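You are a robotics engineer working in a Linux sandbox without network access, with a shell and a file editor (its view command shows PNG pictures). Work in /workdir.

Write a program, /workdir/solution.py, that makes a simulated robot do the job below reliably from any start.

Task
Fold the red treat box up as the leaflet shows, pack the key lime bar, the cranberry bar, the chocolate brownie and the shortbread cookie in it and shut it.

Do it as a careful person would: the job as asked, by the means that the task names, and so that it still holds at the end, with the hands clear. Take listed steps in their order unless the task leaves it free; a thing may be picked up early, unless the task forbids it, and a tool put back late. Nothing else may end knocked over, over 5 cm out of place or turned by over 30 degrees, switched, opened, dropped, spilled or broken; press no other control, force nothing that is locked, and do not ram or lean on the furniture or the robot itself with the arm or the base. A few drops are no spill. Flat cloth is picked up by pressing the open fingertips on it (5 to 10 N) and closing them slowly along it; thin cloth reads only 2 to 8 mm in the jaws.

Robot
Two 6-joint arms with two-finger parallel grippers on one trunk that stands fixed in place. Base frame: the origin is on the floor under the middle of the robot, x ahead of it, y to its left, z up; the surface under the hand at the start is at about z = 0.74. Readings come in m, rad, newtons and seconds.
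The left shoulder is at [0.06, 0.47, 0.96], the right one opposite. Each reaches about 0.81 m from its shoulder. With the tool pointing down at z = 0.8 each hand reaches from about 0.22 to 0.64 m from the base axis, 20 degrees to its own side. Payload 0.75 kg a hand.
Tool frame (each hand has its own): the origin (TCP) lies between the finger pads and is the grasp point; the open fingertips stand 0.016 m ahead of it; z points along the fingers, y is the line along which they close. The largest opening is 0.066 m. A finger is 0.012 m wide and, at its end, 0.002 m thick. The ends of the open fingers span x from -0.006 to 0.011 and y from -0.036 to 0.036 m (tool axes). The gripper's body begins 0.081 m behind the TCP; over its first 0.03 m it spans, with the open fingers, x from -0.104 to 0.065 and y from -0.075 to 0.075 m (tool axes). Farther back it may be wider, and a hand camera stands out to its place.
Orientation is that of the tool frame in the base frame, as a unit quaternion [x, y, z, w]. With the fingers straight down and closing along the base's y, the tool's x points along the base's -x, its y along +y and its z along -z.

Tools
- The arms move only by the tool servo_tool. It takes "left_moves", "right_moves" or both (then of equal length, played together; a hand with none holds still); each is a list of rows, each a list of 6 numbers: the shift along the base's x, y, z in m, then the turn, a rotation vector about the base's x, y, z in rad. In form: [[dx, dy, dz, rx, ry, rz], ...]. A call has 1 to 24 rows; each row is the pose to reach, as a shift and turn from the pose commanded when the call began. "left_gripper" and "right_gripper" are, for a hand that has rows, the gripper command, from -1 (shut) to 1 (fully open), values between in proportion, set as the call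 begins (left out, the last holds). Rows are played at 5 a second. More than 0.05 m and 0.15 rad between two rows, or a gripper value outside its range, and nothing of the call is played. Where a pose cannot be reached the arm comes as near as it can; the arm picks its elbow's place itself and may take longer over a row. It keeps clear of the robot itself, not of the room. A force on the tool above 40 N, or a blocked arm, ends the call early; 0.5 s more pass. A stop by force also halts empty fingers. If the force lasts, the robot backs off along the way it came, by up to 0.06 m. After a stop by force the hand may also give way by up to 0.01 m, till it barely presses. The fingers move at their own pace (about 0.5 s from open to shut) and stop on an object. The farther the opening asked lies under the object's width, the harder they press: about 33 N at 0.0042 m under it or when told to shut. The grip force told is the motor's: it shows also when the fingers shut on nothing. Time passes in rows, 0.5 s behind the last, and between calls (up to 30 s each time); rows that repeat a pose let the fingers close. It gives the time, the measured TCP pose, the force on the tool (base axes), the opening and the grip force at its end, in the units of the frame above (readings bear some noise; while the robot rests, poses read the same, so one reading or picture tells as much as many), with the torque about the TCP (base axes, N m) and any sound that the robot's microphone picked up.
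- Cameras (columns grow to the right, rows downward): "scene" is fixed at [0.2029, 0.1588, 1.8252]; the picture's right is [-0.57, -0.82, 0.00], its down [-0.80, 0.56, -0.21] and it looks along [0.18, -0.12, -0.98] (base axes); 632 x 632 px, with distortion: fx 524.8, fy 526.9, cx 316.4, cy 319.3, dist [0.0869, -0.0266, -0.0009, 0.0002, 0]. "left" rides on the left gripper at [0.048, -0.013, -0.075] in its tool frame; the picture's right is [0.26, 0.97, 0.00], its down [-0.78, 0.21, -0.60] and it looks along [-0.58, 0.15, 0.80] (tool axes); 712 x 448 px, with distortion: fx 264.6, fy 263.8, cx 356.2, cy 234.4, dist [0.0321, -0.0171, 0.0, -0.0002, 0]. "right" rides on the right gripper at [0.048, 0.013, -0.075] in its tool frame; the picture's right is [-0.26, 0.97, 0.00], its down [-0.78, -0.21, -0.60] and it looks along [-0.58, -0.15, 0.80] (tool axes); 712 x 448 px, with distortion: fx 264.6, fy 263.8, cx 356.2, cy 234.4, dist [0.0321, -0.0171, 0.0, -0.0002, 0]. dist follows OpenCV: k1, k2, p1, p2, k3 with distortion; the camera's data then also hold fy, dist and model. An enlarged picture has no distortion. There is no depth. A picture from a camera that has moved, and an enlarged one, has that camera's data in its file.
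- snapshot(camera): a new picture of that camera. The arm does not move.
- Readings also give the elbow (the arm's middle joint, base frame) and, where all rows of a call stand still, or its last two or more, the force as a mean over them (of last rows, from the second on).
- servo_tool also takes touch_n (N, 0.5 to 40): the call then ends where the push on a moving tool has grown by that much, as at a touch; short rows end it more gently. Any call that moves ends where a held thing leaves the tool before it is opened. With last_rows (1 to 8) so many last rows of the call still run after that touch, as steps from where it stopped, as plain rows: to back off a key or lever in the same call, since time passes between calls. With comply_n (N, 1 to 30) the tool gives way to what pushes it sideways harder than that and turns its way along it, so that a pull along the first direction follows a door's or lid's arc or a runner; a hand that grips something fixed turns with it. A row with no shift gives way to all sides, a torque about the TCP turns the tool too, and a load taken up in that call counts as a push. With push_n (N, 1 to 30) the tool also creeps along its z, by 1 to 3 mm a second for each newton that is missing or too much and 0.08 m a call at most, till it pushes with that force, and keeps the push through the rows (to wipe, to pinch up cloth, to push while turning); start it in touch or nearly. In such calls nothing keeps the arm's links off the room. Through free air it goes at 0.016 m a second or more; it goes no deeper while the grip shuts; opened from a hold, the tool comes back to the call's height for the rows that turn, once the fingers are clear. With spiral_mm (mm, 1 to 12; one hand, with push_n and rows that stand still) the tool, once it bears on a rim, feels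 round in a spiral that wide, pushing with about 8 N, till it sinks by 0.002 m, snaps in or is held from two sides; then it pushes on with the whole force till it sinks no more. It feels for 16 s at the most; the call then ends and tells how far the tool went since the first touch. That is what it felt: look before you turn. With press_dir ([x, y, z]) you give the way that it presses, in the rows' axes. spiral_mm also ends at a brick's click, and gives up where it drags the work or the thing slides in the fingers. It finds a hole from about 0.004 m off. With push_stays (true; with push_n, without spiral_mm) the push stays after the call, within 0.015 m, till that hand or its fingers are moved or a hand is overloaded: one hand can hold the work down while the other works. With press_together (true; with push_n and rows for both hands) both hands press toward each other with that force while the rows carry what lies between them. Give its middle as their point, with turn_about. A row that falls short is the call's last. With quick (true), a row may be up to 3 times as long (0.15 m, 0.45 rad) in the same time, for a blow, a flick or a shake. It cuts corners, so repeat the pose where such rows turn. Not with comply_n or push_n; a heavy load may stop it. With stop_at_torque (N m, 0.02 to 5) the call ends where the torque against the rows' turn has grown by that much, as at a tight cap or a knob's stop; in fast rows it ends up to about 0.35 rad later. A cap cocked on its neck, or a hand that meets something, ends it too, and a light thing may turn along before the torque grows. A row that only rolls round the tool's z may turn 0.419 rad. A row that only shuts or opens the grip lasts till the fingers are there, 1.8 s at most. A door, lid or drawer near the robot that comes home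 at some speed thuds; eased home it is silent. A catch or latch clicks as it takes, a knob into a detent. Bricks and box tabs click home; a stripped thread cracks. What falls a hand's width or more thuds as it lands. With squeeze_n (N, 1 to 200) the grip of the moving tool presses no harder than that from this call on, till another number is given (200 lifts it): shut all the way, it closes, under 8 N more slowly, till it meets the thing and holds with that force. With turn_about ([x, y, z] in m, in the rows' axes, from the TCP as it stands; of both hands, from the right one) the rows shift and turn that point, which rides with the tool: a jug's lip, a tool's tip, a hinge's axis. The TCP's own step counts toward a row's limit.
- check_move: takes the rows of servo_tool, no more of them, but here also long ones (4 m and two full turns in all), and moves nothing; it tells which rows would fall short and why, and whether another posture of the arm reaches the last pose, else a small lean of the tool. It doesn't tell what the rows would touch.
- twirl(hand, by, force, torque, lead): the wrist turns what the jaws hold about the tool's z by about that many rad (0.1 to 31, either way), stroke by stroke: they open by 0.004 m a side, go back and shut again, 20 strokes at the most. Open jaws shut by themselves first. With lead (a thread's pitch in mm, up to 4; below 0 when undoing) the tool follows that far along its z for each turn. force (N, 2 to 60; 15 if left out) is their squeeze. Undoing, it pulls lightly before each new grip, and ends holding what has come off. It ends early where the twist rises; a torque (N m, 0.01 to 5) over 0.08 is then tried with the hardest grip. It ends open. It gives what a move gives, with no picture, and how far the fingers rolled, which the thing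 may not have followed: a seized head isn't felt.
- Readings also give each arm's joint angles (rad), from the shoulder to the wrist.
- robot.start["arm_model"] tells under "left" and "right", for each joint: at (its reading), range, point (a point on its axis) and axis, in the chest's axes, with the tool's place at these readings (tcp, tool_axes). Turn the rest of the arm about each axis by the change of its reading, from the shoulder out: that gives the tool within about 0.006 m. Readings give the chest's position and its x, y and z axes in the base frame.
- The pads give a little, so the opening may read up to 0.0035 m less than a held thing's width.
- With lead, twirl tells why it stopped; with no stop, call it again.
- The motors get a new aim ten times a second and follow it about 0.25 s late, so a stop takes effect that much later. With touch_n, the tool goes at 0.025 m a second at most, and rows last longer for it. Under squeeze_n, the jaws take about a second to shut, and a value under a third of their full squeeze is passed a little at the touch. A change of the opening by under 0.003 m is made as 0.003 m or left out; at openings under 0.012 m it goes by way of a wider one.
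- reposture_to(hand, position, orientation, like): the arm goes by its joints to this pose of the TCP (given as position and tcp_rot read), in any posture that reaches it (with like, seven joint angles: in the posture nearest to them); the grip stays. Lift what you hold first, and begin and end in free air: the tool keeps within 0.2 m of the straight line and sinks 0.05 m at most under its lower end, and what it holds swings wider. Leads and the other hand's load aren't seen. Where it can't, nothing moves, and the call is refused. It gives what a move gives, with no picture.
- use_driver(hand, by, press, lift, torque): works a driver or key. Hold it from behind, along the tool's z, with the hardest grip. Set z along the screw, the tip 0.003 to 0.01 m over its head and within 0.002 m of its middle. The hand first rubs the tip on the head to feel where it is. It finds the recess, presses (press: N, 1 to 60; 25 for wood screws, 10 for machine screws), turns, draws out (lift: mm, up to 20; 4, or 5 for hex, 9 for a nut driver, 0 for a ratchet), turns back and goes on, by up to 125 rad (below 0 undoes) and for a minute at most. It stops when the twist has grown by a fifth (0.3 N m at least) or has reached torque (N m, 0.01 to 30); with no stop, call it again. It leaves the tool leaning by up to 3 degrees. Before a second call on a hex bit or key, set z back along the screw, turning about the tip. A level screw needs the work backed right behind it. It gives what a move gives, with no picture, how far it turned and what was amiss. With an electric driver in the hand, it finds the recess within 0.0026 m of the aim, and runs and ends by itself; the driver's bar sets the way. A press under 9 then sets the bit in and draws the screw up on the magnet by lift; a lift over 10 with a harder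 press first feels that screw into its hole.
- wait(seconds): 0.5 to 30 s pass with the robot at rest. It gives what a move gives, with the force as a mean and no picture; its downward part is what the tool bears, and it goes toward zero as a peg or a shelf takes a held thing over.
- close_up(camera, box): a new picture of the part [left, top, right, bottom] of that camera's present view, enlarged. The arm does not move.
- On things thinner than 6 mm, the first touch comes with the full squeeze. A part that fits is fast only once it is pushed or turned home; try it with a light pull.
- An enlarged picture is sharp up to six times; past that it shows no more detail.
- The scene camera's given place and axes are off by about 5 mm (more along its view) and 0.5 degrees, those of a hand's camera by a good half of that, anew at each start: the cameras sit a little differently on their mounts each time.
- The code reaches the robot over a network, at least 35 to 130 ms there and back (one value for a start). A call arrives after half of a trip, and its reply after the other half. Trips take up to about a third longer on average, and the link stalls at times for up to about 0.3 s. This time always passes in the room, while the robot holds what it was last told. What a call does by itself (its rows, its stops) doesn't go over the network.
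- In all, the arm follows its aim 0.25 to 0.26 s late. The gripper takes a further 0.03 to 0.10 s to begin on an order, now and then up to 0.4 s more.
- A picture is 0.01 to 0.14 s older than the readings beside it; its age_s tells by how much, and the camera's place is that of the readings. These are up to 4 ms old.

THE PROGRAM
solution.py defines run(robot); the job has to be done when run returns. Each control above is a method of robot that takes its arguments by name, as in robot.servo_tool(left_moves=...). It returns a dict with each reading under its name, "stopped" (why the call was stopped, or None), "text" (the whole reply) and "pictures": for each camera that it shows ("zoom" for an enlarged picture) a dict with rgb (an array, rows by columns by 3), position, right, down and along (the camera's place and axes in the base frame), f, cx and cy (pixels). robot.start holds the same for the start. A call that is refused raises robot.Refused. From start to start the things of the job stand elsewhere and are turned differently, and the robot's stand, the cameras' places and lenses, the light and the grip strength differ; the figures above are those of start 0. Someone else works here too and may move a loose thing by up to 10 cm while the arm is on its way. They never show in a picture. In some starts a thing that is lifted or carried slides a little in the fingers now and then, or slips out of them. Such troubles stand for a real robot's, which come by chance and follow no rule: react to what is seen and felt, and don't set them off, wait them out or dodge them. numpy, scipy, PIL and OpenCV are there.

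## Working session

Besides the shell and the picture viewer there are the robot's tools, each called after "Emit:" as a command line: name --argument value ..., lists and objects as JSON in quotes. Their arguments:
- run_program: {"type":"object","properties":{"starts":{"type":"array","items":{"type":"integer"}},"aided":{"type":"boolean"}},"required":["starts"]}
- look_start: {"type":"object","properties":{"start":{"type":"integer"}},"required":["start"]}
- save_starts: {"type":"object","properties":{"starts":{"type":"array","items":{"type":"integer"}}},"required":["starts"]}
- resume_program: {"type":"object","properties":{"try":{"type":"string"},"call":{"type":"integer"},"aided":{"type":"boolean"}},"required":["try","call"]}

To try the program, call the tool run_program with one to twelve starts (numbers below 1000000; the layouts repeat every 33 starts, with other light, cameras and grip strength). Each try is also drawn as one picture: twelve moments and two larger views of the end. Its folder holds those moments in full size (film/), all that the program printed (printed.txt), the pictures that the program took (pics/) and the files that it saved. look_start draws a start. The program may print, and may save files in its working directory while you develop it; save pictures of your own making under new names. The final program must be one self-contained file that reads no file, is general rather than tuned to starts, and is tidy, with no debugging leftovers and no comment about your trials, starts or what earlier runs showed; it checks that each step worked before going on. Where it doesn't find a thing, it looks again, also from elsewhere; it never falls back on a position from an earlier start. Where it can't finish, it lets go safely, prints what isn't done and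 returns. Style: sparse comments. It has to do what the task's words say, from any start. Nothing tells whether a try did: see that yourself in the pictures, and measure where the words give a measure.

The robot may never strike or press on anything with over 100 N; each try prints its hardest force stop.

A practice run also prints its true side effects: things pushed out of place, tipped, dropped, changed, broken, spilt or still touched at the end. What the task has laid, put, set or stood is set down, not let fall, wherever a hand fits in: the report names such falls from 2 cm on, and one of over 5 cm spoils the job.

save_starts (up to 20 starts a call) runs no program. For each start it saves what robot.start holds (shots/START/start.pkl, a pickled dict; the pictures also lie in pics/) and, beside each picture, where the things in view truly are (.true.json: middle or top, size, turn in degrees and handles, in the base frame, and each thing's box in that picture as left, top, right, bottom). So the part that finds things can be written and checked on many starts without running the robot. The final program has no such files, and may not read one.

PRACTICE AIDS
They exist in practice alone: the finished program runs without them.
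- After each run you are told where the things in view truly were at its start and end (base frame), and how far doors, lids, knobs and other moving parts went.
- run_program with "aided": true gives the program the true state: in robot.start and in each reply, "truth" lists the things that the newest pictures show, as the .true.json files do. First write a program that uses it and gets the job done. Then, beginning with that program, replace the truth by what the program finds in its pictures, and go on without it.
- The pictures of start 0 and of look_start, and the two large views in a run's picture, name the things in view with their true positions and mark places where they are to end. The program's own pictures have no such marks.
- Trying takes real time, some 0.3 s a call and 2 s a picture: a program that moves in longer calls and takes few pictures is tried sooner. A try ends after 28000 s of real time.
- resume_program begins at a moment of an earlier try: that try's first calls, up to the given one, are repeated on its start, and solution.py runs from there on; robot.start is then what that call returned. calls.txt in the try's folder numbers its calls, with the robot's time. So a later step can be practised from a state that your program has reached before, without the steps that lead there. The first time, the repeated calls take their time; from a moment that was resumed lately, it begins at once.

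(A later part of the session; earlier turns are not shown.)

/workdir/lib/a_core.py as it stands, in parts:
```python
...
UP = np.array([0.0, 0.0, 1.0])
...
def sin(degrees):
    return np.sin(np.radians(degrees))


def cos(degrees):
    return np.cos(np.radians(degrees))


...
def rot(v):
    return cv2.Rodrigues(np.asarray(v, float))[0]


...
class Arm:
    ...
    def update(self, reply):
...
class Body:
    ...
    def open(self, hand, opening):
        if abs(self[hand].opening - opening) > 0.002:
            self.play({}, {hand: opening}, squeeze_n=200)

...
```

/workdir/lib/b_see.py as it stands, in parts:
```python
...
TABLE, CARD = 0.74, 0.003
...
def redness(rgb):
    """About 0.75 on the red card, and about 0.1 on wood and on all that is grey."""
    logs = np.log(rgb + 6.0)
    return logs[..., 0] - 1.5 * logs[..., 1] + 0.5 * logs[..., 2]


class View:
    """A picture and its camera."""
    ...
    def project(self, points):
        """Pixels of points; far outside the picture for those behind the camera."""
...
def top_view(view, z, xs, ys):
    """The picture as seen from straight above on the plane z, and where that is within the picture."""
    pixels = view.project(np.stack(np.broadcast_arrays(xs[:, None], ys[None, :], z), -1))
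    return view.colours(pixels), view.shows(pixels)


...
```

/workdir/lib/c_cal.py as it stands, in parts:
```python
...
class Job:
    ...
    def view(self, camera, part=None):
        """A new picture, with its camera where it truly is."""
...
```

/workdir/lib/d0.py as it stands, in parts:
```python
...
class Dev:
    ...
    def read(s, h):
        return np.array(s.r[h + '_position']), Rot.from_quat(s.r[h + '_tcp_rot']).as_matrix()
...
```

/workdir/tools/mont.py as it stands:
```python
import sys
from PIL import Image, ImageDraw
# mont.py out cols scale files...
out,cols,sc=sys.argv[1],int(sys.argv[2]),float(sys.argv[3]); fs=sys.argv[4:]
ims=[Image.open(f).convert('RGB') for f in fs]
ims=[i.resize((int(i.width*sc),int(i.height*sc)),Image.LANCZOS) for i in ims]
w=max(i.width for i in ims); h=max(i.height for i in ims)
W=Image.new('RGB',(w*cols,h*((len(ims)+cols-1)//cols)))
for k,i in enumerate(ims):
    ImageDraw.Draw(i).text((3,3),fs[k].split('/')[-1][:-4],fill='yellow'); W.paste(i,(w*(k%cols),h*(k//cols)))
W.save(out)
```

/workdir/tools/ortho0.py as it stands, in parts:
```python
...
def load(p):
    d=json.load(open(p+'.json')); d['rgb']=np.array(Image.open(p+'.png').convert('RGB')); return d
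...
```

View /workdir/view/m.png

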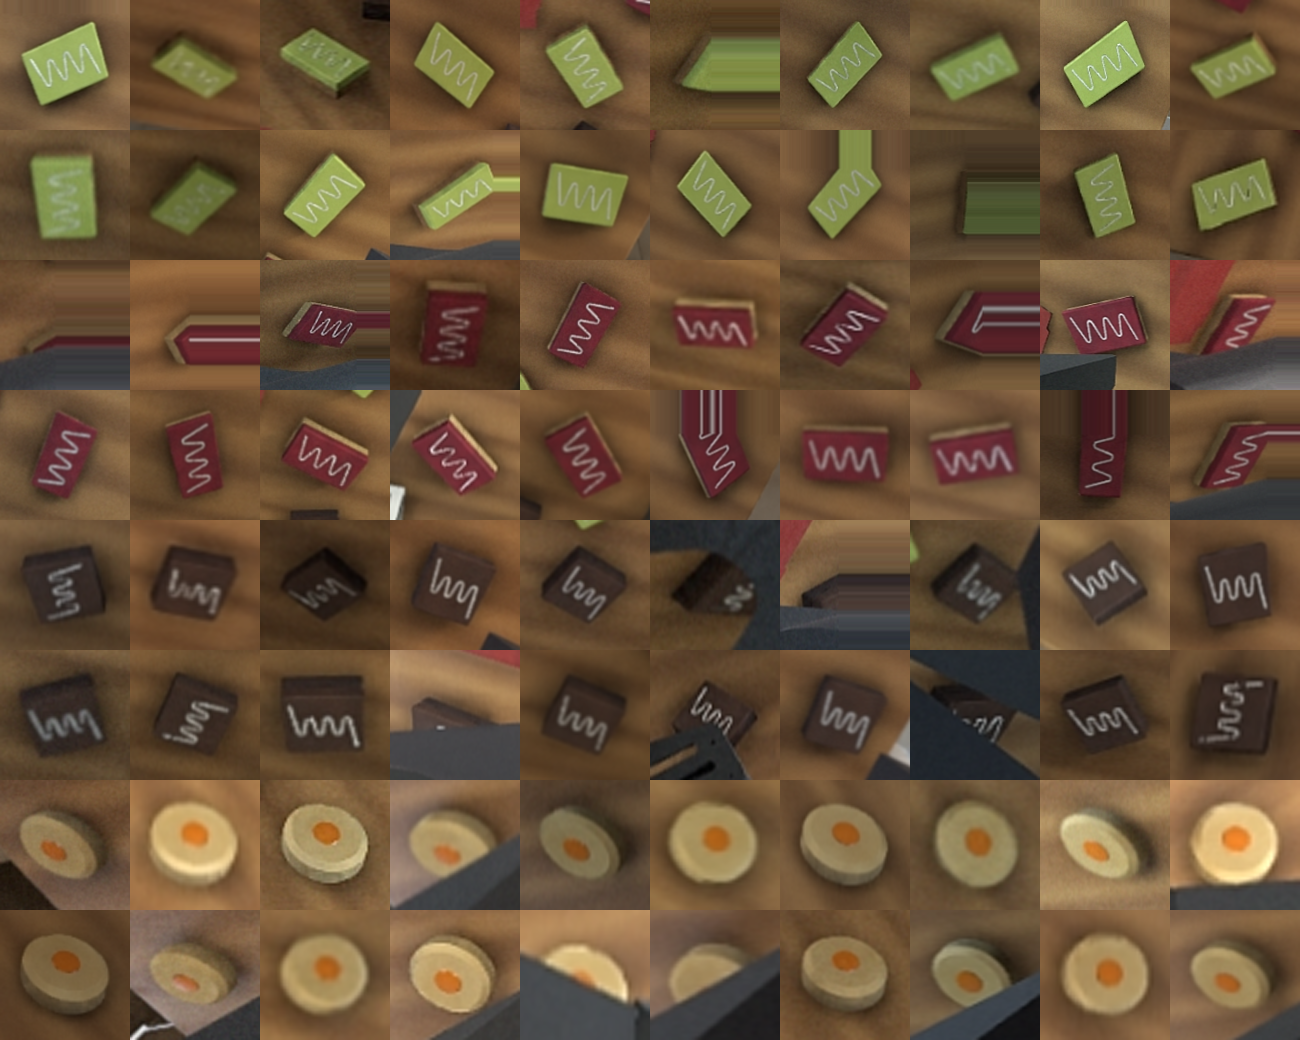

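```bash
cd /workdir; cat > tools/tcol.py <<'E'
import sys,pickle,json,numpy as np,cv2
G={}; exec(open('/workdir/lib/a_core.py').read()+open('/workdir/lib/b_see.py').read(),G); globals().update(G)
np.set_printoptions(precision=2,suppress=True,linewidth=200)
def feat(c): l=np.log(c+6.0); return np.stack([l[...,0]-l[...,1],l[...,2]-l[...,1],l[...,1]],-1)
S={}
for s in range(20):
    st=pickle.load(open(f'/workdir/shots/{s}/start.pkl','rb'))
    for cam in ('scene','left','right'):
        d=json.load(open(f'shots/{s}/pics/000_{cam}.true.json')); d=d['things'] if isinstance(d,dict) and 'things' in d else d
        im=st['pictures'][cam]['rgb'].astype(np.float32); F=feat(cv2.GaussianBlur(im,(0,0),0.6))
        for t in d:
            if t['name'][:3] not in ('key','cra','cho','sho') or 'box' not in t: continue
            b=t['box']; w,h=b[2]-b[0],b[3]-b[1]
            if min(w,h)<18 or b[0]<12 or b[1]<12 or b[2]>im.shape[1]-12 or b[3]>im.shape[0]-12: continue
            cx,cy=(b[0]+b[2])/2,(b[1]+b[3])/2; Y,X=np.mgrid[:im.shape[0],:im.shape[1]]; r=np.hypot((X-cx)/w,(Y-cy)/h)
            wood=np.median(F[(r>0.8)&(r<1.3)],0)
            if wood[0]-wood[1]<0.5: continue
            P=F[r<0.28]; n=t['name'][:3]
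            if n=='sho':
                o=P[np.argsort(P[:,0]-P[:,1])]; S.setdefault('spot',[]).append(np.median(o[-len(o)//12:],0)-wood); body=np.median(o[:len(o)//2],0)
            else:
                o=P[np.argsort(P[:,2] if n!='key' else P[:,1])]; body=np.median(o[:len(o)//2],0)
                if cam!='scene': S.setdefault(n+' icing',[]).append(np.median(o[-len(o)//20:],0)-wood)
            S.setdefault(n,[]).append(body-wood); S.setdefault('wood',[]).append(wood)
            red=F[redness(im)>0.55]
            if len(red)>3000: S.setdefault('card',[]).append(np.median(red,0)-wood)
for n,v in S.items(): v=np.array(v); print(f'{n:10s}',len(v),'med',np.median(v,0),'p5',np.percentile(v,5,0),'p95',np.percentile(v,95,0))
E
python tools/tcol.py; ls -d runs/015*; python tools/mont.py view/m.png 4 0.5 $(for d in runs/015*; do ls $d/pics/*scene.png | head -1; done) && echo ok
```

```text
key        38 med [-0.37 -0.21  0.6 ] p5 [-0.39 -0.27  0.47] p95 [-0.34 -0.14  0.71]
wood       129 med [ 0.29 -0.4   4.47] p5 [ 0.22 -0.46  4.16] p95 [ 0.33 -0.31  4.79]
card       129 med [ 0.52  0.34 -0.46] p5 [ 0.5   0.24 -0.61] p95 [ 0.54  0.36 -0.2 ]
cra        33 med [ 0.53  0.53 -0.68] p5 [ 0.42  0.5  -0.91] p95 [ 0.57  0.56 -0.49]
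cho        37 med [-0.05  0.28 -0.53] p5 [-0.07  0.2  -0.76] p95 [ 0.01  0.3  -0.4 ]
cra icing  18 med [-0.09  0.41  0.42] p5 [-0.14  0.34  0.27] p95 [-0.06  0.45  0.55]
cho icing  19 med [-0.24  0.37  0.38] p5 [-0.27  0.32  0.13] p95 [-0.19  0.4   0.52]
spot       21 med [ 0.28 -0.68  0.04] p5 [ 0.25 -0.74 -0.02] p95 [ 0.3  -0.53  0.12]
sho        21 med [-0.13 -0.    0.39] p5 [-0.16 -0.1   0.35] p95 [-0.1   0.06  0.47]
key icing  18 med [-0.34  0.12  0.67] p5 [-0.36  0.05 -0.03] p95 [-0.31  0.37  0.81]
runs/015_start18
runs/015_start2
ok
```

```bash
cd /workdir; cat > lib/b_treat.py <<'E'


# ---------------------------------------------------------------- the treats in pictures

# Colours against the wood's, as the logarithms of red over green, blue over green, and green.
SHADES = {"wood": (0, 0, 0), "card": (0.52, 0.33, -0.46), "grey": (-0.32, 0.44, -0.3), "jam": (0.28, -0.66, 0.04),
          "key lime bar": (-0.37, -0.21, 0.6), "cranberry bar": (0.52, 0.53, -0.68),
          "chocolate brownie": (-0.05, 0.28, -0.6), "shortbread cookie": (-0.13, 0, 0.39)}
# Length, width, the depth of the coloured layer, and the place in the box (mm).
TREATS = {"key lime bar": (66, 40, 8, (-38, -31)), "cranberry bar": (66, 40, 8, (38, -31)),
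          "chocolate brownie": (48, 48, 18, (-34, 33)), "shortbread cookie": (50, 50, 12, (33, 36))}
TALL = 0.018


class Treat:
    """Place of the middle of a treat's foot, and the heading of its length (rad)."""

    def __init__(self, name, p, yaw=0.0):
        self.name, self.p, self.yaw = name, np.array(p, float), yaw
        self.length, self.width, self.layer = np.array(TREATS[name][:3]) / 1000
        self.round = "cookie" in name

    def outline(self, margin=0.0):
        if self.round:
            around = np.arange(0, 360, 15)
            return self.p[:2] + np.c_[cos(around), sin(around)] * (self.width / 2 + margin)
        corners = np.array([[1, 1], [-1, 1], [-1, -1], [1, -1]]) * (np.array([self.length, self.width]) / 2 + margin)
        return self.p[:2] + corners @ rot(UP * self.yaw)[:2, :2].T


def log_colours(rgb):
    logs = np.log(rgb + 6.0)
    return np.stack([logs[..., 0] - logs[..., 1], logs[..., 2] - logs[..., 1], logs[..., 1]], -1)


def wood_colour(view):
    colours, seen = top_view(view, TABLE, np.arange(0.3, 0.7, 0.005), np.arange(-0.42, 0.5, 0.005))
    logs = log_colours(colours[seen])
    wooden = (abs(logs[:, 0] - 0.28) < 0.15) & (abs(logs[:, 1] + 0.42) < 0.2)
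    return np.median(logs[wooden], 0) if wooden.sum() > 50 else np.array([0.29, -0.4, 4.5])


def shares(colours, wood):
    """For each of the shades, how likely each pixel is to be of it."""
    logs = log_colours(colours) - wood
    fits = {name: np.exp(-0.5 * (((logs - shade) / [0.07, 0.11, 1.5 if name == "grey" else 0.33]) ** 2).sum(-1))
            for name, shade in SHADES.items()}
    total = sum(fits.values()) + 0.004
    return {name: (fit / total).astype(np.float32) for name, fit in fits.items()}


def stencil(outline, cell, span):
    """The convex hull of these points around (0, 0) as a picture."""
    mask = np.zeros((2 * span + 1,) * 2, np.uint8)
    hull = cv2.convexHull(np.round((outline[:, ::-1] / cell + span) * 16).astype(np.int32))
    return cv2.fillConvexPoly(mask, hull, 255, cv2.LINE_AA, 4).astype(np.float32) / 255


def match_treat(view, name, low, high, z, cell, yaws):
    """The best match for the treat with its middle between these corners, and its score (up to 1)."""
    span = int(0.065 / cell)
    xs, ys = (np.arange(a / cell - span, b / cell + span) * cell for a, b in zip(low, high))
    colours, seen = top_view(view, z + TALL, xs, ys)
    share, probe = shares(colours, wood_colour(view)), Treat(name, np.zeros(3))
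    blue = np.log(colours[..., 2] + 6)
    icing = cv2.morphologyEx(blue, cv2.MORPH_TOPHAT, np.ones((int(0.006 / cell) * 2 + 1,) * 2)) > 0.22
    topping = (share["jam"] if probe.round else icing.astype(np.float32)) * seen
    body, ground = share[name] * seen, (share["wood"] + share["card"]) * seen
    votes = np.maximum(body, topping * 0.6) - ground * (1 - topping)
    middle = (np.array(low) + high) / 2
    smear = (view.p[:2] - middle) / (view.p[2] - z) * probe.layer * (cell < 0.002)
    best = (-np.inf, None)
    for probe.yaw in [0.0] if probe.round else yaws:
        core, inside, outside = (stencil(np.vstack([probe.outline(margin), probe.outline(margin) + smear * (margin >= 0)]),
                                         cell, span) for margin in (-0.016 if probe.round else -0.009, 0, 0.014))
        rim = outside - inside
        sums = [cv2.matchTemplate(image, shape / shape.sum(), cv2.TM_CCORR) for image, shape in (
            (votes, inside), (body, rim), (body, inside), (ground, rim), (topping, core))]
        scores = sums[0] - sums[1] * rim.sum() / inside.sum() + sums[4] * 0.3 * probe.round
        if cell > 0.002:
            scores *= np.minimum(sums[2] * 2.5, 1) * np.minimum(sums[3] * 2, 1) * np.minimum(0.55 + sums[4] * 3, 1)
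        i, j = np.unravel_index(scores.argmax(), scores.shape)
        if scores[i, j] > best[0]:
            best = (scores[i, j], Treat(name, [xs[i + span], ys[j + span], z], probe.yaw))
    return best[1], best[0]


def find_treat(view, name, near=None, reach=0.14, z=TABLE):
    """The treat in this view, within reach of a place or anywhere on the table, and how sure that is (0 to 1)."""
    low, high = ((0.22, -0.52), (0.86, 0.62)) if near is None else (near[:2] - reach, near[:2] + reach)
    treat, score = match_treat(view, name, low, high, z, 0.003, np.radians(np.arange(0, 180, 15)))
    yaws = treat.yaw + np.radians(np.arange(-24, 25, 3))
    return match_treat(view, name, treat.p[:2] - 0.016, treat.p[:2] + 0.016, z, 0.001, yaws)[0], score
E
cat > tools/t_treat.py <<'E'
import sys,pickle,json,time,numpy as np,cv2
G={}; exec(''.join(open(f'/workdir/lib/{n}.py').read() for n in ('a_core','b_see','b_treat')),G); globals().update(G)
np.set_printoptions(precision=2,suppress=True,linewidth=200)
R={}; t0=time.time()
for s in range(20):
    st=pickle.load(open(f'/workdir/shots/{s}/start.pkl','rb'))
    for cam in ('scene','left','right'):
        d=json.load(open(f'shots/{s}/pics/000_{cam}.true.json')); d=d['things'] if isinstance(d,dict) and 'things' in d else d
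        T={t['name']:t for t in d}; v=View(st['pictures'][cam])
        for n in TREATS:
            tr,sc=find_treat(v,n); t=T.get(n); u=v.project(tr.p+UP*0.012)
            hit=t and 'box' in t and t['box'][0]-3<u[0]<t['box'][2]+3 and t['box'][1]-3<u[1]<t['box'][3]+3
            k='hit' if hit else 'miss' if t and 'box' in t else 'absent'
            per=90 if 'brow' in n else 180
            R.setdefault((n[:3],cam=='scene',k),[]).append(f"{s}{cam[0]}:{sc:.2f}"+(f"/{(np.degrees(tr.yaw)-t['yaw']+per/2)%per-per/2:.0f}" if hit and not tr.round else ''))
for k,v in sorted(R.items()):
    v=[x for x in v if k[2]=='hit' or float(x.split(':')[1])>0.15]
    print(k,' '.join(v))
print(time.time()-t0)
E
python tools/t_treat.py
```

```text
('cho', False, 'absent') 
('cho', False, 'hit') 0l:0.66/3 1l:0.57/-4 2l:0.60/4 3l:0.71/-2 4l:0.68/3 5l:0.48/-4 5r:0.31/5 6l:0.66/-4 7l:0.59/0 9l:0.62/0 10l:0.58/1 11l:0.62/8 12l:0.56/0 13r:0.54/-1 14l:0.59/-2 15l:0.64/-3 16l:0.68/-4 17l:0.48/0 17r:0.06/-6 18l:0.64/0 19l:0.65/1
('cho', False, 'miss') 
('cho', True, 'hit') 0s:0.62/-3 1s:0.35/-4 2s:0.47/1 3s:0.43/1 4s:0.62/-0 5s:0.61/-4 6s:0.44/-1 7s:0.56/0 8s:0.66/-1 9s:0.67/3 10s:0.37/-20 12s:0.53/0 13s:0.66/-1 15s:0.41/0 16s:0.40/2 17s:0.63/0 18s:0.66/3 19s:0.62/1
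('cho', True, 'miss') 14s:0.21
('cra', False, 'absent') 
('cra', False, 'hit') 0l:0.40/4 1l:0.43/-2 1r:0.00/-86 2l:0.44/1 2r:0.46/-2 3l:0.41/0 4l:0.36/-2 4r:0.53/-2 5l:0.38/-5 6l:0.38/-2 7l:0.42/2 7r:0.07/2 8l:0.56/0 9l:0.38/-2 9r:0.19/1 10l:0.36/0 11l:0.41/6 12l:0.44/0 13l:0.43/1 14l:0.41/-3 15l:0.37/-2 16l:0.40/-5 17l:0.35/-3 18l:0.29/1 19l:0.41/-1 19r:0.44/2
('cra', False, 'miss') 
('cra', True, 'absent') 
('cra', True, 'hit') 0s:0.20/1 1s:0.31/1 3s:0.26/3 4s:0.39/1 5s:0.23/1 6s:0.29/1 7s:0.30/-1 8s:0.38/0 9s:0.19/-2 10s:0.48/-3 11s:0.05/-3 12s:0.17/0 13s:0.45/-2 14s:0.02/0 15s:0.41/1 16s:0.40/-2 17s:0.29/0 18s:0.23/-2 19s:0.22/-1
('key', False, 'absent') 
('key', False, 'hit') 0l:0.77/2 1l:0.55/-4 2l:0.12/-89 3l:0.70/-2 3r:0.02/4 4l:0.80/0 5l:0.80/0 5r:0.02/87 6l:0.78/-2 7l:0.79/3 8l:0.78/-3 9l:0.87/-2 10l:0.84/0 10r:0.33/-3 11l:0.56/4 11r:0.10/70 12l:0.77/0 12r:0.79/-3 13l:0.70/-3 13r:0.79/-3 14l:0.72/-4 15l:0.77/-2 16l:0.72/-3 17l:0.80/1 18l:0.80/0 19l:0.42/0
('key', False, 'miss') 
('key', True, 'hit') 0s:0.80/-1 1s:0.45/-1 2s:0.69/-2 3s:0.65/1 4s:0.71/0 5s:0.63/0 6s:0.43/1 7s:0.60/0 8s:0.56/0 9s:0.85/1 10s:0.72/0 11s:0.55/1 12s:0.44/0 13s:0.79/0 14s:0.81/2 15s:0.80/1 16s:0.29/-75 17s:0.50/1 18s:0.49/0 19s:0.82/0
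('sho', False, 'absent') 
('sho', False, 'hit') 0r:0.33 2r:0.24 3r:0.08 4r:0.39 6r:0.42 8r:0.22 13r:0.47 16r:0.12 17r:0.48 19r:0.35
('sho', False, 'miss') 
('sho', True, 'absent') 
('sho', True, 'hit') 0s:0.49 1s:0.57 2s:0.64 3s:0.50 4s:0.61 5s:0.60 6s:0.63 7s:0.55 8s:0.53 9s:0.57 10s:0.59 11s:0.48 12s:0.56 13s:0.60 14s:0.02 16s:0.52 17s:0.43 18s:0.54 19s:0.41
40.3053138256073
```

```bash
cd /workdir && cat mk && wc -l lib/*.py && cat lib/a_core.py
```

```text
#!/bin/bash
cat lib/a_core.py lib/b_see.py lib/c_*.py lib/dev.py "$@" > solution.py
  322 lib/a_core.py
  259 lib/b_see.py
   93 lib/b_treat.py
  392 lib/c_cal.py
   44 lib/d0.py
   97 lib/dev.py
   24 lib/k0.py
 1231 total
"""Folds the red treat box, packs the four treats in it and shuts it."""
import cv2
import numpy as np
from scipy.optimize import least_squares
from scipy.spatial.transform import Rotation

UP = np.array([0.0, 0.0, 1.0])
HANDS = ("left", "right")


class Trouble(Exception):
    """A step cannot be done."""


def sin(degrees):
    return np.sin(np.radians(degrees))


def cos(degrees):
    return np.cos(np.radians(degrees))


def unit(v):
    v = np.asarray(v, float)
    return v / np.linalg.norm(v)


def cross(a, b):
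    return np.array([a[1] * b[2] - a[2] * b[1], a[2] * b[0] - a[0] * b[2], a[0] * b[1] - a[1] * b[0]])


def rot(v):
    return cv2.Rodrigues(np.asarray(v, float))[0]


def rotvec(R):
    w = np.array([R[2, 1] - R[1, 2], R[0, 2] - R[2, 0], R[1, 0] - R[0, 1]]) / 2
    sine, cosine = np.linalg.norm(w), (np.trace(R) - 1) / 2
    if cosine < -0.9:
        return Rotation.from_matrix(R).as_rotvec()
    return w * (np.arctan2(sine, cosine) / sine if sine > 1e-9 else 1.0)


def orthonormal(M):
    U, _, V = np.linalg.svd(M)
    return U @ V


def frame(z, y):
    """Tool axes with the fingers along z, closing as nearly along y as can be."""
    z = unit(z)
    y = unit(np.asarray(y, float) - z * np.dot(y, z))
    return np.column_stack([cross(y, z), y, z])


# ---------------------------------------------------------------- arms

TIP = np.array([0.004, 0.0, 0.0165])
JOINTS = [0, 1, 3, 4, 5, 6]
# Joint servos: stiffness, sag under the arm's weight, and the dead band of their friction.
STIFFNESS = np.array([120.0, 265.0, 227.0, 40.0, 120.0, 10.4])
SAG = np.array([[0, 3.46, -2.65, -0.9, -2.3, 0], [0, 2.2, 4.22, 6.2, 13.4, 0]]) / 1000
BAND = np.array([[5.8, 3.35, 10.7, 5.2, 3.3, 7.4], [0, 1.48, -0.4, 4.0, -1.5, 0]]) / 1000


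class Pose:
    """Place of the fingertips' middle, the tool's axes, and the force to press with."""

    def __init__(self, p, R, force=(0, 0, 0)):
        self.p, self.R, self.force = np.array(p, float), R, np.array(force, float)

    def shifted(self, by):
        return Pose(self.p + by, self.R, self.force)

    def pressing(self, force):
        return Pose(self.p, self.R, force)

    def toward(self, other, part):
        return Pose(self.p + (other.p - self.p) * part, rot(rotvec(other.R @ self.R.T) * part) @ self.R,
                    self.force + (other.force - self.force) * part)


class Arm:
    """Kinematics of one arm. True angles are the motors' readings plus `offsets`."""

    UPPER, CRANK, FORE, TOOL = 0.30586, 0.19611, 0.3, 0.1997

    def __init__(self, name, start):
        model = start["arm_model"][name]
        self.name = name
        self.range = np.array(model["range"])[JOINTS]
        self.shoulder = np.array(model["point"][1]) + np.round(start["chest position"], 3)
        self.sense = np.sign(model["axis"][0][2])
        self.offsets, self.shift = np.zeros(6), np.zeros(3)
        self.side, self.force = np.zeros(6), np.zeros(3)
        self.update(start)
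        self.aim, self.command = self.read, self.measured
        camera, (p, R) = start["pictures"][name], self.chain(self.read)[:2]
        self.given_mount = (R.T @ (camera["position"] - p),
                            R.T @ orthonormal(np.column_stack([camera[k] for k in ("right", "down", "along")])))
        self.mount_error = np.zeros(6)

    def chain(self, q):
        """TCP place and axes, and each joint's axis and a point on it."""
        waist = rot(UP * self.sense * q[0])
        fore = waist @ rot([0, q[1] + q[2], 0])
        rolled = fore @ rot(UP * self.sense * q[3])
        R = rolled @ rot([0, q[4], 0]) @ rot(UP * self.sense * q[5])
        elbow = self.shoulder + waist @ [np.sin(q[1] + self.CRANK), 0, np.cos(q[1] + self.CRANK)] * self.UPPER
        wrist = elbow + fore[:, 2] * self.FORE
        axes = np.array([UP * self.sense, waist[:, 1], waist[:, 1], fore[:, 2] * self.sense, rolled[:, 1],
                         R[:, 2] * self.sense])
        return wrist + R[:, 2] * self.TOOL, R, axes, np.array([self.shoulder] * 2 + [elbow] + [wrist] * 3)

    def pose(self, read):
        """True pose of the fingertips at these motor angles."""
        p, R = self.chain(read + self.offsets)[:2]
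        return Pose(p + self.shift + R @ TIP, R)

    def camera(self, read):
        """True place and axes of the hand's camera at these motor angles."""
        p, R = self.chain(read + self.offsets)[:2]
        return (p + self.shift + R @ (self.given_mount[0] + self.mount_error[:3]),
                R @ rot(self.mount_error[3:]) @ self.given_mount[1])

    def calibrate(self, sightings):
        """Fits the arm's errors to sightings: motor angles, camera place, axes and their covariance."""
        prior = np.repeat([0.05, 0.015, 0.0035, 0.005], [6, 3, 3, 3])
        noise = np.diag(np.repeat([0.0005, 0.003], 3) ** 2)
        whiten = [np.linalg.inv(np.linalg.cholesky(s[3] + noise)) for s in sightings]

        def misfits(x):
            self.offsets, self.shift, self.mount_error = x[:6], x[6:9], x[9:]
            rows = []
            for (read, p, R, _), W in zip(sightings, whiten):
                place, axes = self.camera(read)
                rows.append(W @ np.r_[place - p, rotvec(axes @ R.T)])
            return np.r_[np.ravel(rows), x / prior]

        x = least_squares(misfits, np.r_[self.offsets, self.shift, self.mount_error], x_scale=prior).x
        x = least_squares(misfits, x, x_scale=prior, loss="cauchy", f_scale=2).x
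        return np.linalg.norm(misfits(x)[:-15].reshape(-1, 6), axis=1)

    def solve(self, pose, near=None):
        """Motor angles for a true pose, next to `near` or with the forearm least twisted; None if out of reach."""
        wrist = pose.p - pose.R @ (TIP + UP * self.TOOL) - self.shift - self.shoulder
        cosine = (wrist @ wrist - self.UPPER ** 2 - self.FORE ** 2) / (2 * self.UPPER * self.FORE)
        if abs(cosine) > 0.995:
            return None
        bend, heading = np.arccos(cosine), np.arctan2(wrist[1], wrist[0])
        upper = np.arctan2(np.hypot(*wrist[:2]), wrist[2]) - np.arctan2(
            self.FORE * np.sin(bend), self.UPPER + self.FORE * cosine)
        M = rot([0, -upper - bend, 0]) @ rot(-UP * heading) @ pose.R
        options = [np.array([heading * self.sense, upper - self.CRANK, bend + self.CRANK,
                             np.arctan2(s * M[1, 2], s * M[0, 2]) * self.sense, s * np.arccos(min(M[2, 2], 1.0)),
                             np.arctan2(s * M[2, 1], -s * M[2, 0]) * self.sense]) - self.offsets for s in (1, -1)]
        options = [q for q in options if np.all(q > self.range[:, 0] + 0.05) and np.all(q < self.range[:, 1] - 0.05)
                   and (near is None or abs(q - near).max() < 0.9)]
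        return min(options, key=lambda q: abs(q[3]) + 0.3 * abs(q[5]), default=None)

    def goal(self):
        return self.pose(self.aim).pressing(self.force)

    def actual(self):
        return self.pose(self.read)

    def weight(self, q):
        """Torque of the arm's own weight on each joint."""
        p, R, axes, points = self.chain(q)
        masses = ((1, (points[1] + points[2]) / 2, 0.8), (2, (points[2] + points[4]) / 2, 0.75),
                  (5, p - R @ [0.01, 0, 0.11], 0.8))
        torque = np.zeros(6)
        for last, centre, mass in masses:
            torque[:last + 1] += (np.cross(axes, centre - points) @ UP)[:last + 1] * -9.81 * mass
        return torque

    def lead(self, q, side, force):
        """The TCP pose to command so that the soft joints come to rest at q, pressing with force."""
        weight = self.weight(q)
        p, R, axes, points = self.chain(q)
        load = np.cross(axes, p + R @ TIP - points) @ force
        aim = q - SAG[0] - SAG[1] * weight + side * (BAND[0] + BAND[1] * abs(weight)) + load / STIFFNESS
        return self.chain(np.clip(aim, self.range[:, 0] + 0.005, self.range[:, 1] - 0.005))[:2]

    def head_for(self, q, force):
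        self.side = np.clip(self.side + (q - self.aim) / 0.002, -1, 1)
        self.aim, self.force, self.command = q, force, self.lead(q, self.side, force)
        return self.command

    def push(self):
        """The force that the fingertips put on things, judged from how far the joints lag."""
        p, R, axes, points = self.chain(self.read)
        levers, weights = np.cross(axes, p + R @ TIP - points), 1 / (STIFFNESS * BAND[0])
        return self.force + np.linalg.lstsq(levers * weights[:, None], (self.aim - self.read) * STIFFNESS * weights)[0]

    def update(self, reply):
        self.opening = reply[self.name + "_gripper_width"]
        self.felt = np.array(reply[self.name + "_force"])
        self.measured = (np.array(reply[self.name + "_position"]),
                         Rotation.from_quat(reply[self.name + "_tcp_rot"]).as_matrix())
        coarse = np.array(reply[self.name + "_joint angles"])[JOINTS]
        # The position reads finer than the angles do.
        p, _, axes, points = self.chain(coarse)
        self.read = coarse + np.linalg.pinv(np.cross(axes, p - points).T, 1e-3) @ (self.measured[0] - p)


class Body:
    """Moves both arms along true poses, making up for sag and friction."""

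    def __init__(self, robot):
        self.robot = robot
        self.arms = {hand: Arm(hand, robot.start) for hand in HANDS}
        self.take(robot.start)

    def __getitem__(self, hand):
        return self.arms[hand]

    def take(self, reply):
        self.reply = reply
        for arm in self.arms.values():
            arm.update(reply)

    def anchor(self, hand, q):
        """Goes to q by the joints, after which the commanded pose is known exactly."""
        arm = self[hand]
        side = np.where(abs(q - arm.read) > 0.02, np.sign(q - arm.read), arm.side)
        p, R = arm.lead(q, side, np.zeros(3))
        self.take(self.robot.reposture_to(hand=hand, position=p.tolist(), like=np.insert(q, 2, 0).tolist(),
                                          orientation=Rotation.from_matrix(R).as_quat().tolist()))
        arm.aim, arm.command, arm.side, arm.force = q, (p, R), side, np.zeros(3)

    def travel(self, hand, q):
        """Goes to q through free air, by way of higher postures where the straight way dips or is refused."""
        arm = self[hand]
        for rise in (0, 0.1, 0.2, 0.3, 0.45):
            higher = np.eye(6)[1] * -rise
            way = [arm.read, arm.read + higher, q + higher, q] if rise else [arm.read, q]
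            heights = [arm.pose(a + (b - a) * part).p[2] for a, b in zip(way, way[1:]) for part in np.linspace(0, 1, 9)]
            if min(heights) > min(heights[0], heights[-1]) - 0.008:
                try:
                    for goal in way[1:]:
                        self.anchor(hand, goal)
                    return
                except self.robot.Refused:
                    pass
        raise Trouble(f"the {hand} arm finds no way")

    def trace(self, hand, legs, start=None):
        """Rows (angles, force) for straight legs, each a Pose or (Pose, metres a row)."""
        arm = self[hand]
        q, force = (arm.aim, arm.force) if start is None else start
        here, rows = arm.pose(q).pressing(force), []
        for leg in legs:
            to, step = leg if isinstance(leg, tuple) else (leg, 0.035)
            count = max(1, int(np.ceil(max(np.linalg.norm(to.p - here.p) / step,
                                           np.linalg.norm(rotvec(to.R @ here.R.T)) / min(0.12, step * 15),
                                           np.linalg.norm(to.force - here.force) / 6) - 0.01)))
            for i in range(1, count + 1):
                pose = here.toward(to, i / count)
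                q = arm.solve(pose, q)
                if q is None:
                    raise Trouble(f"the {hand} hand cannot reach {np.round(pose.p, 3)}")
                rows.append((q, pose.force))
            here = to
        return rows

    def swing(self, hand, q, start=None):
        """Rows that go to q straight in joint space."""
        arm = self[hand]
        first = arm.aim if start is None else start
        poses = [arm.pose(first + (q - first) * part) for part in np.linspace(0, 1, 9)]
        count = int(np.ceil(8 * max(max(np.linalg.norm(b.p - a.p) / 0.04, np.linalg.norm(rotvec(b.R @ a.R.T)) / 0.125)
                                    for a, b in zip(poses, poses[1:]))))
        count = max(count, int(abs(q - first).max() / 0.25) + 1)
        return [(first + (q - first) * i / count, np.zeros(3)) for i in range(1, count + 1)]

    def open(self, hand, opening):
        if abs(self[hand].opening - opening) > 0.002:
            self.play({}, {hand: opening}, squeeze_n=200)

    def grip(self, hand, opening, force):
        self.play({hand: [(self[hand].aim, self[hand].force)] * 5}, {hand: opening}, slips=True, squeeze_n=force)

    def move(self, grip=None, **legs):
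        return self.play({hand: self.trace(hand, way) for hand, way in legs.items()}, grip)

    def play(self, rows, grip=None, slips=False, **options):
        """Plays rows of one or both arms; the shorter list waits at its end."""
        rows = dict(rows)
        for hand in grip or {}:
            options[hand + "_gripper"] = float(np.clip(grip[hand] / 0.033 - 1, -1, 1))
            rows.setdefault(hand, [(self[hand].aim, self[hand].force)])
        commands, origins = [], {hand: self[hand].command for hand in rows}
        for i in range(max(len(way) for way in rows.values())):
            ends = {hand: (self[hand].command, self[hand].head_for(*way[min(i, len(way) - 1)]))
                    for hand, way in rows.items()}
            count = 1 + int(max(max(np.linalg.norm(b[0] - a[0]) / 0.049, np.linalg.norm(rotvec(b[1] @ a[1].T)) / 0.145)
                                for a, b in ends.values()))
            commands += [{hand: (a[0] + (b[0] - a[0]) * part, rot(rotvec(b[1] @ a[1].T) * part) @ a[1])
                          for hand, (a, b) in ends.items()} for part in np.arange(1, count + 1) / count]
        for first in range(0, len(commands), 24):
            batch = commands[first:first + 24]
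            moves = {hand + "_moves": [np.r_[row[hand][0] - p, rotvec(row[hand][1] @ R.T)].tolist() for row in batch]
                     for hand, (p, R) in origins.items()}
            origins = batch[-1]
            self.take(self.robot.servo_tool(**moves, **options))
            options = {}
            if self.reply["stopped"]:
                for arm in self.arms.values():
                    arm.aim, arm.command, arm.force = arm.read, arm.measured, np.zeros(3)
                if slips and "left the tool" in self.reply["stopped"]:
                    break
                raise Trouble(self.reply["stopped"])
        return self.reply

    def wait(self, seconds):
        self.take(self.robot.wait(seconds=seconds))

    def look(self, camera, box=None):
        if box is None:
            return self.robot.snapshot(camera=camera)["pictures"][camera]
        return self.robot.close_up(camera=camera, box=[int(v) for v in box])["pictures"]["zoom"]
```

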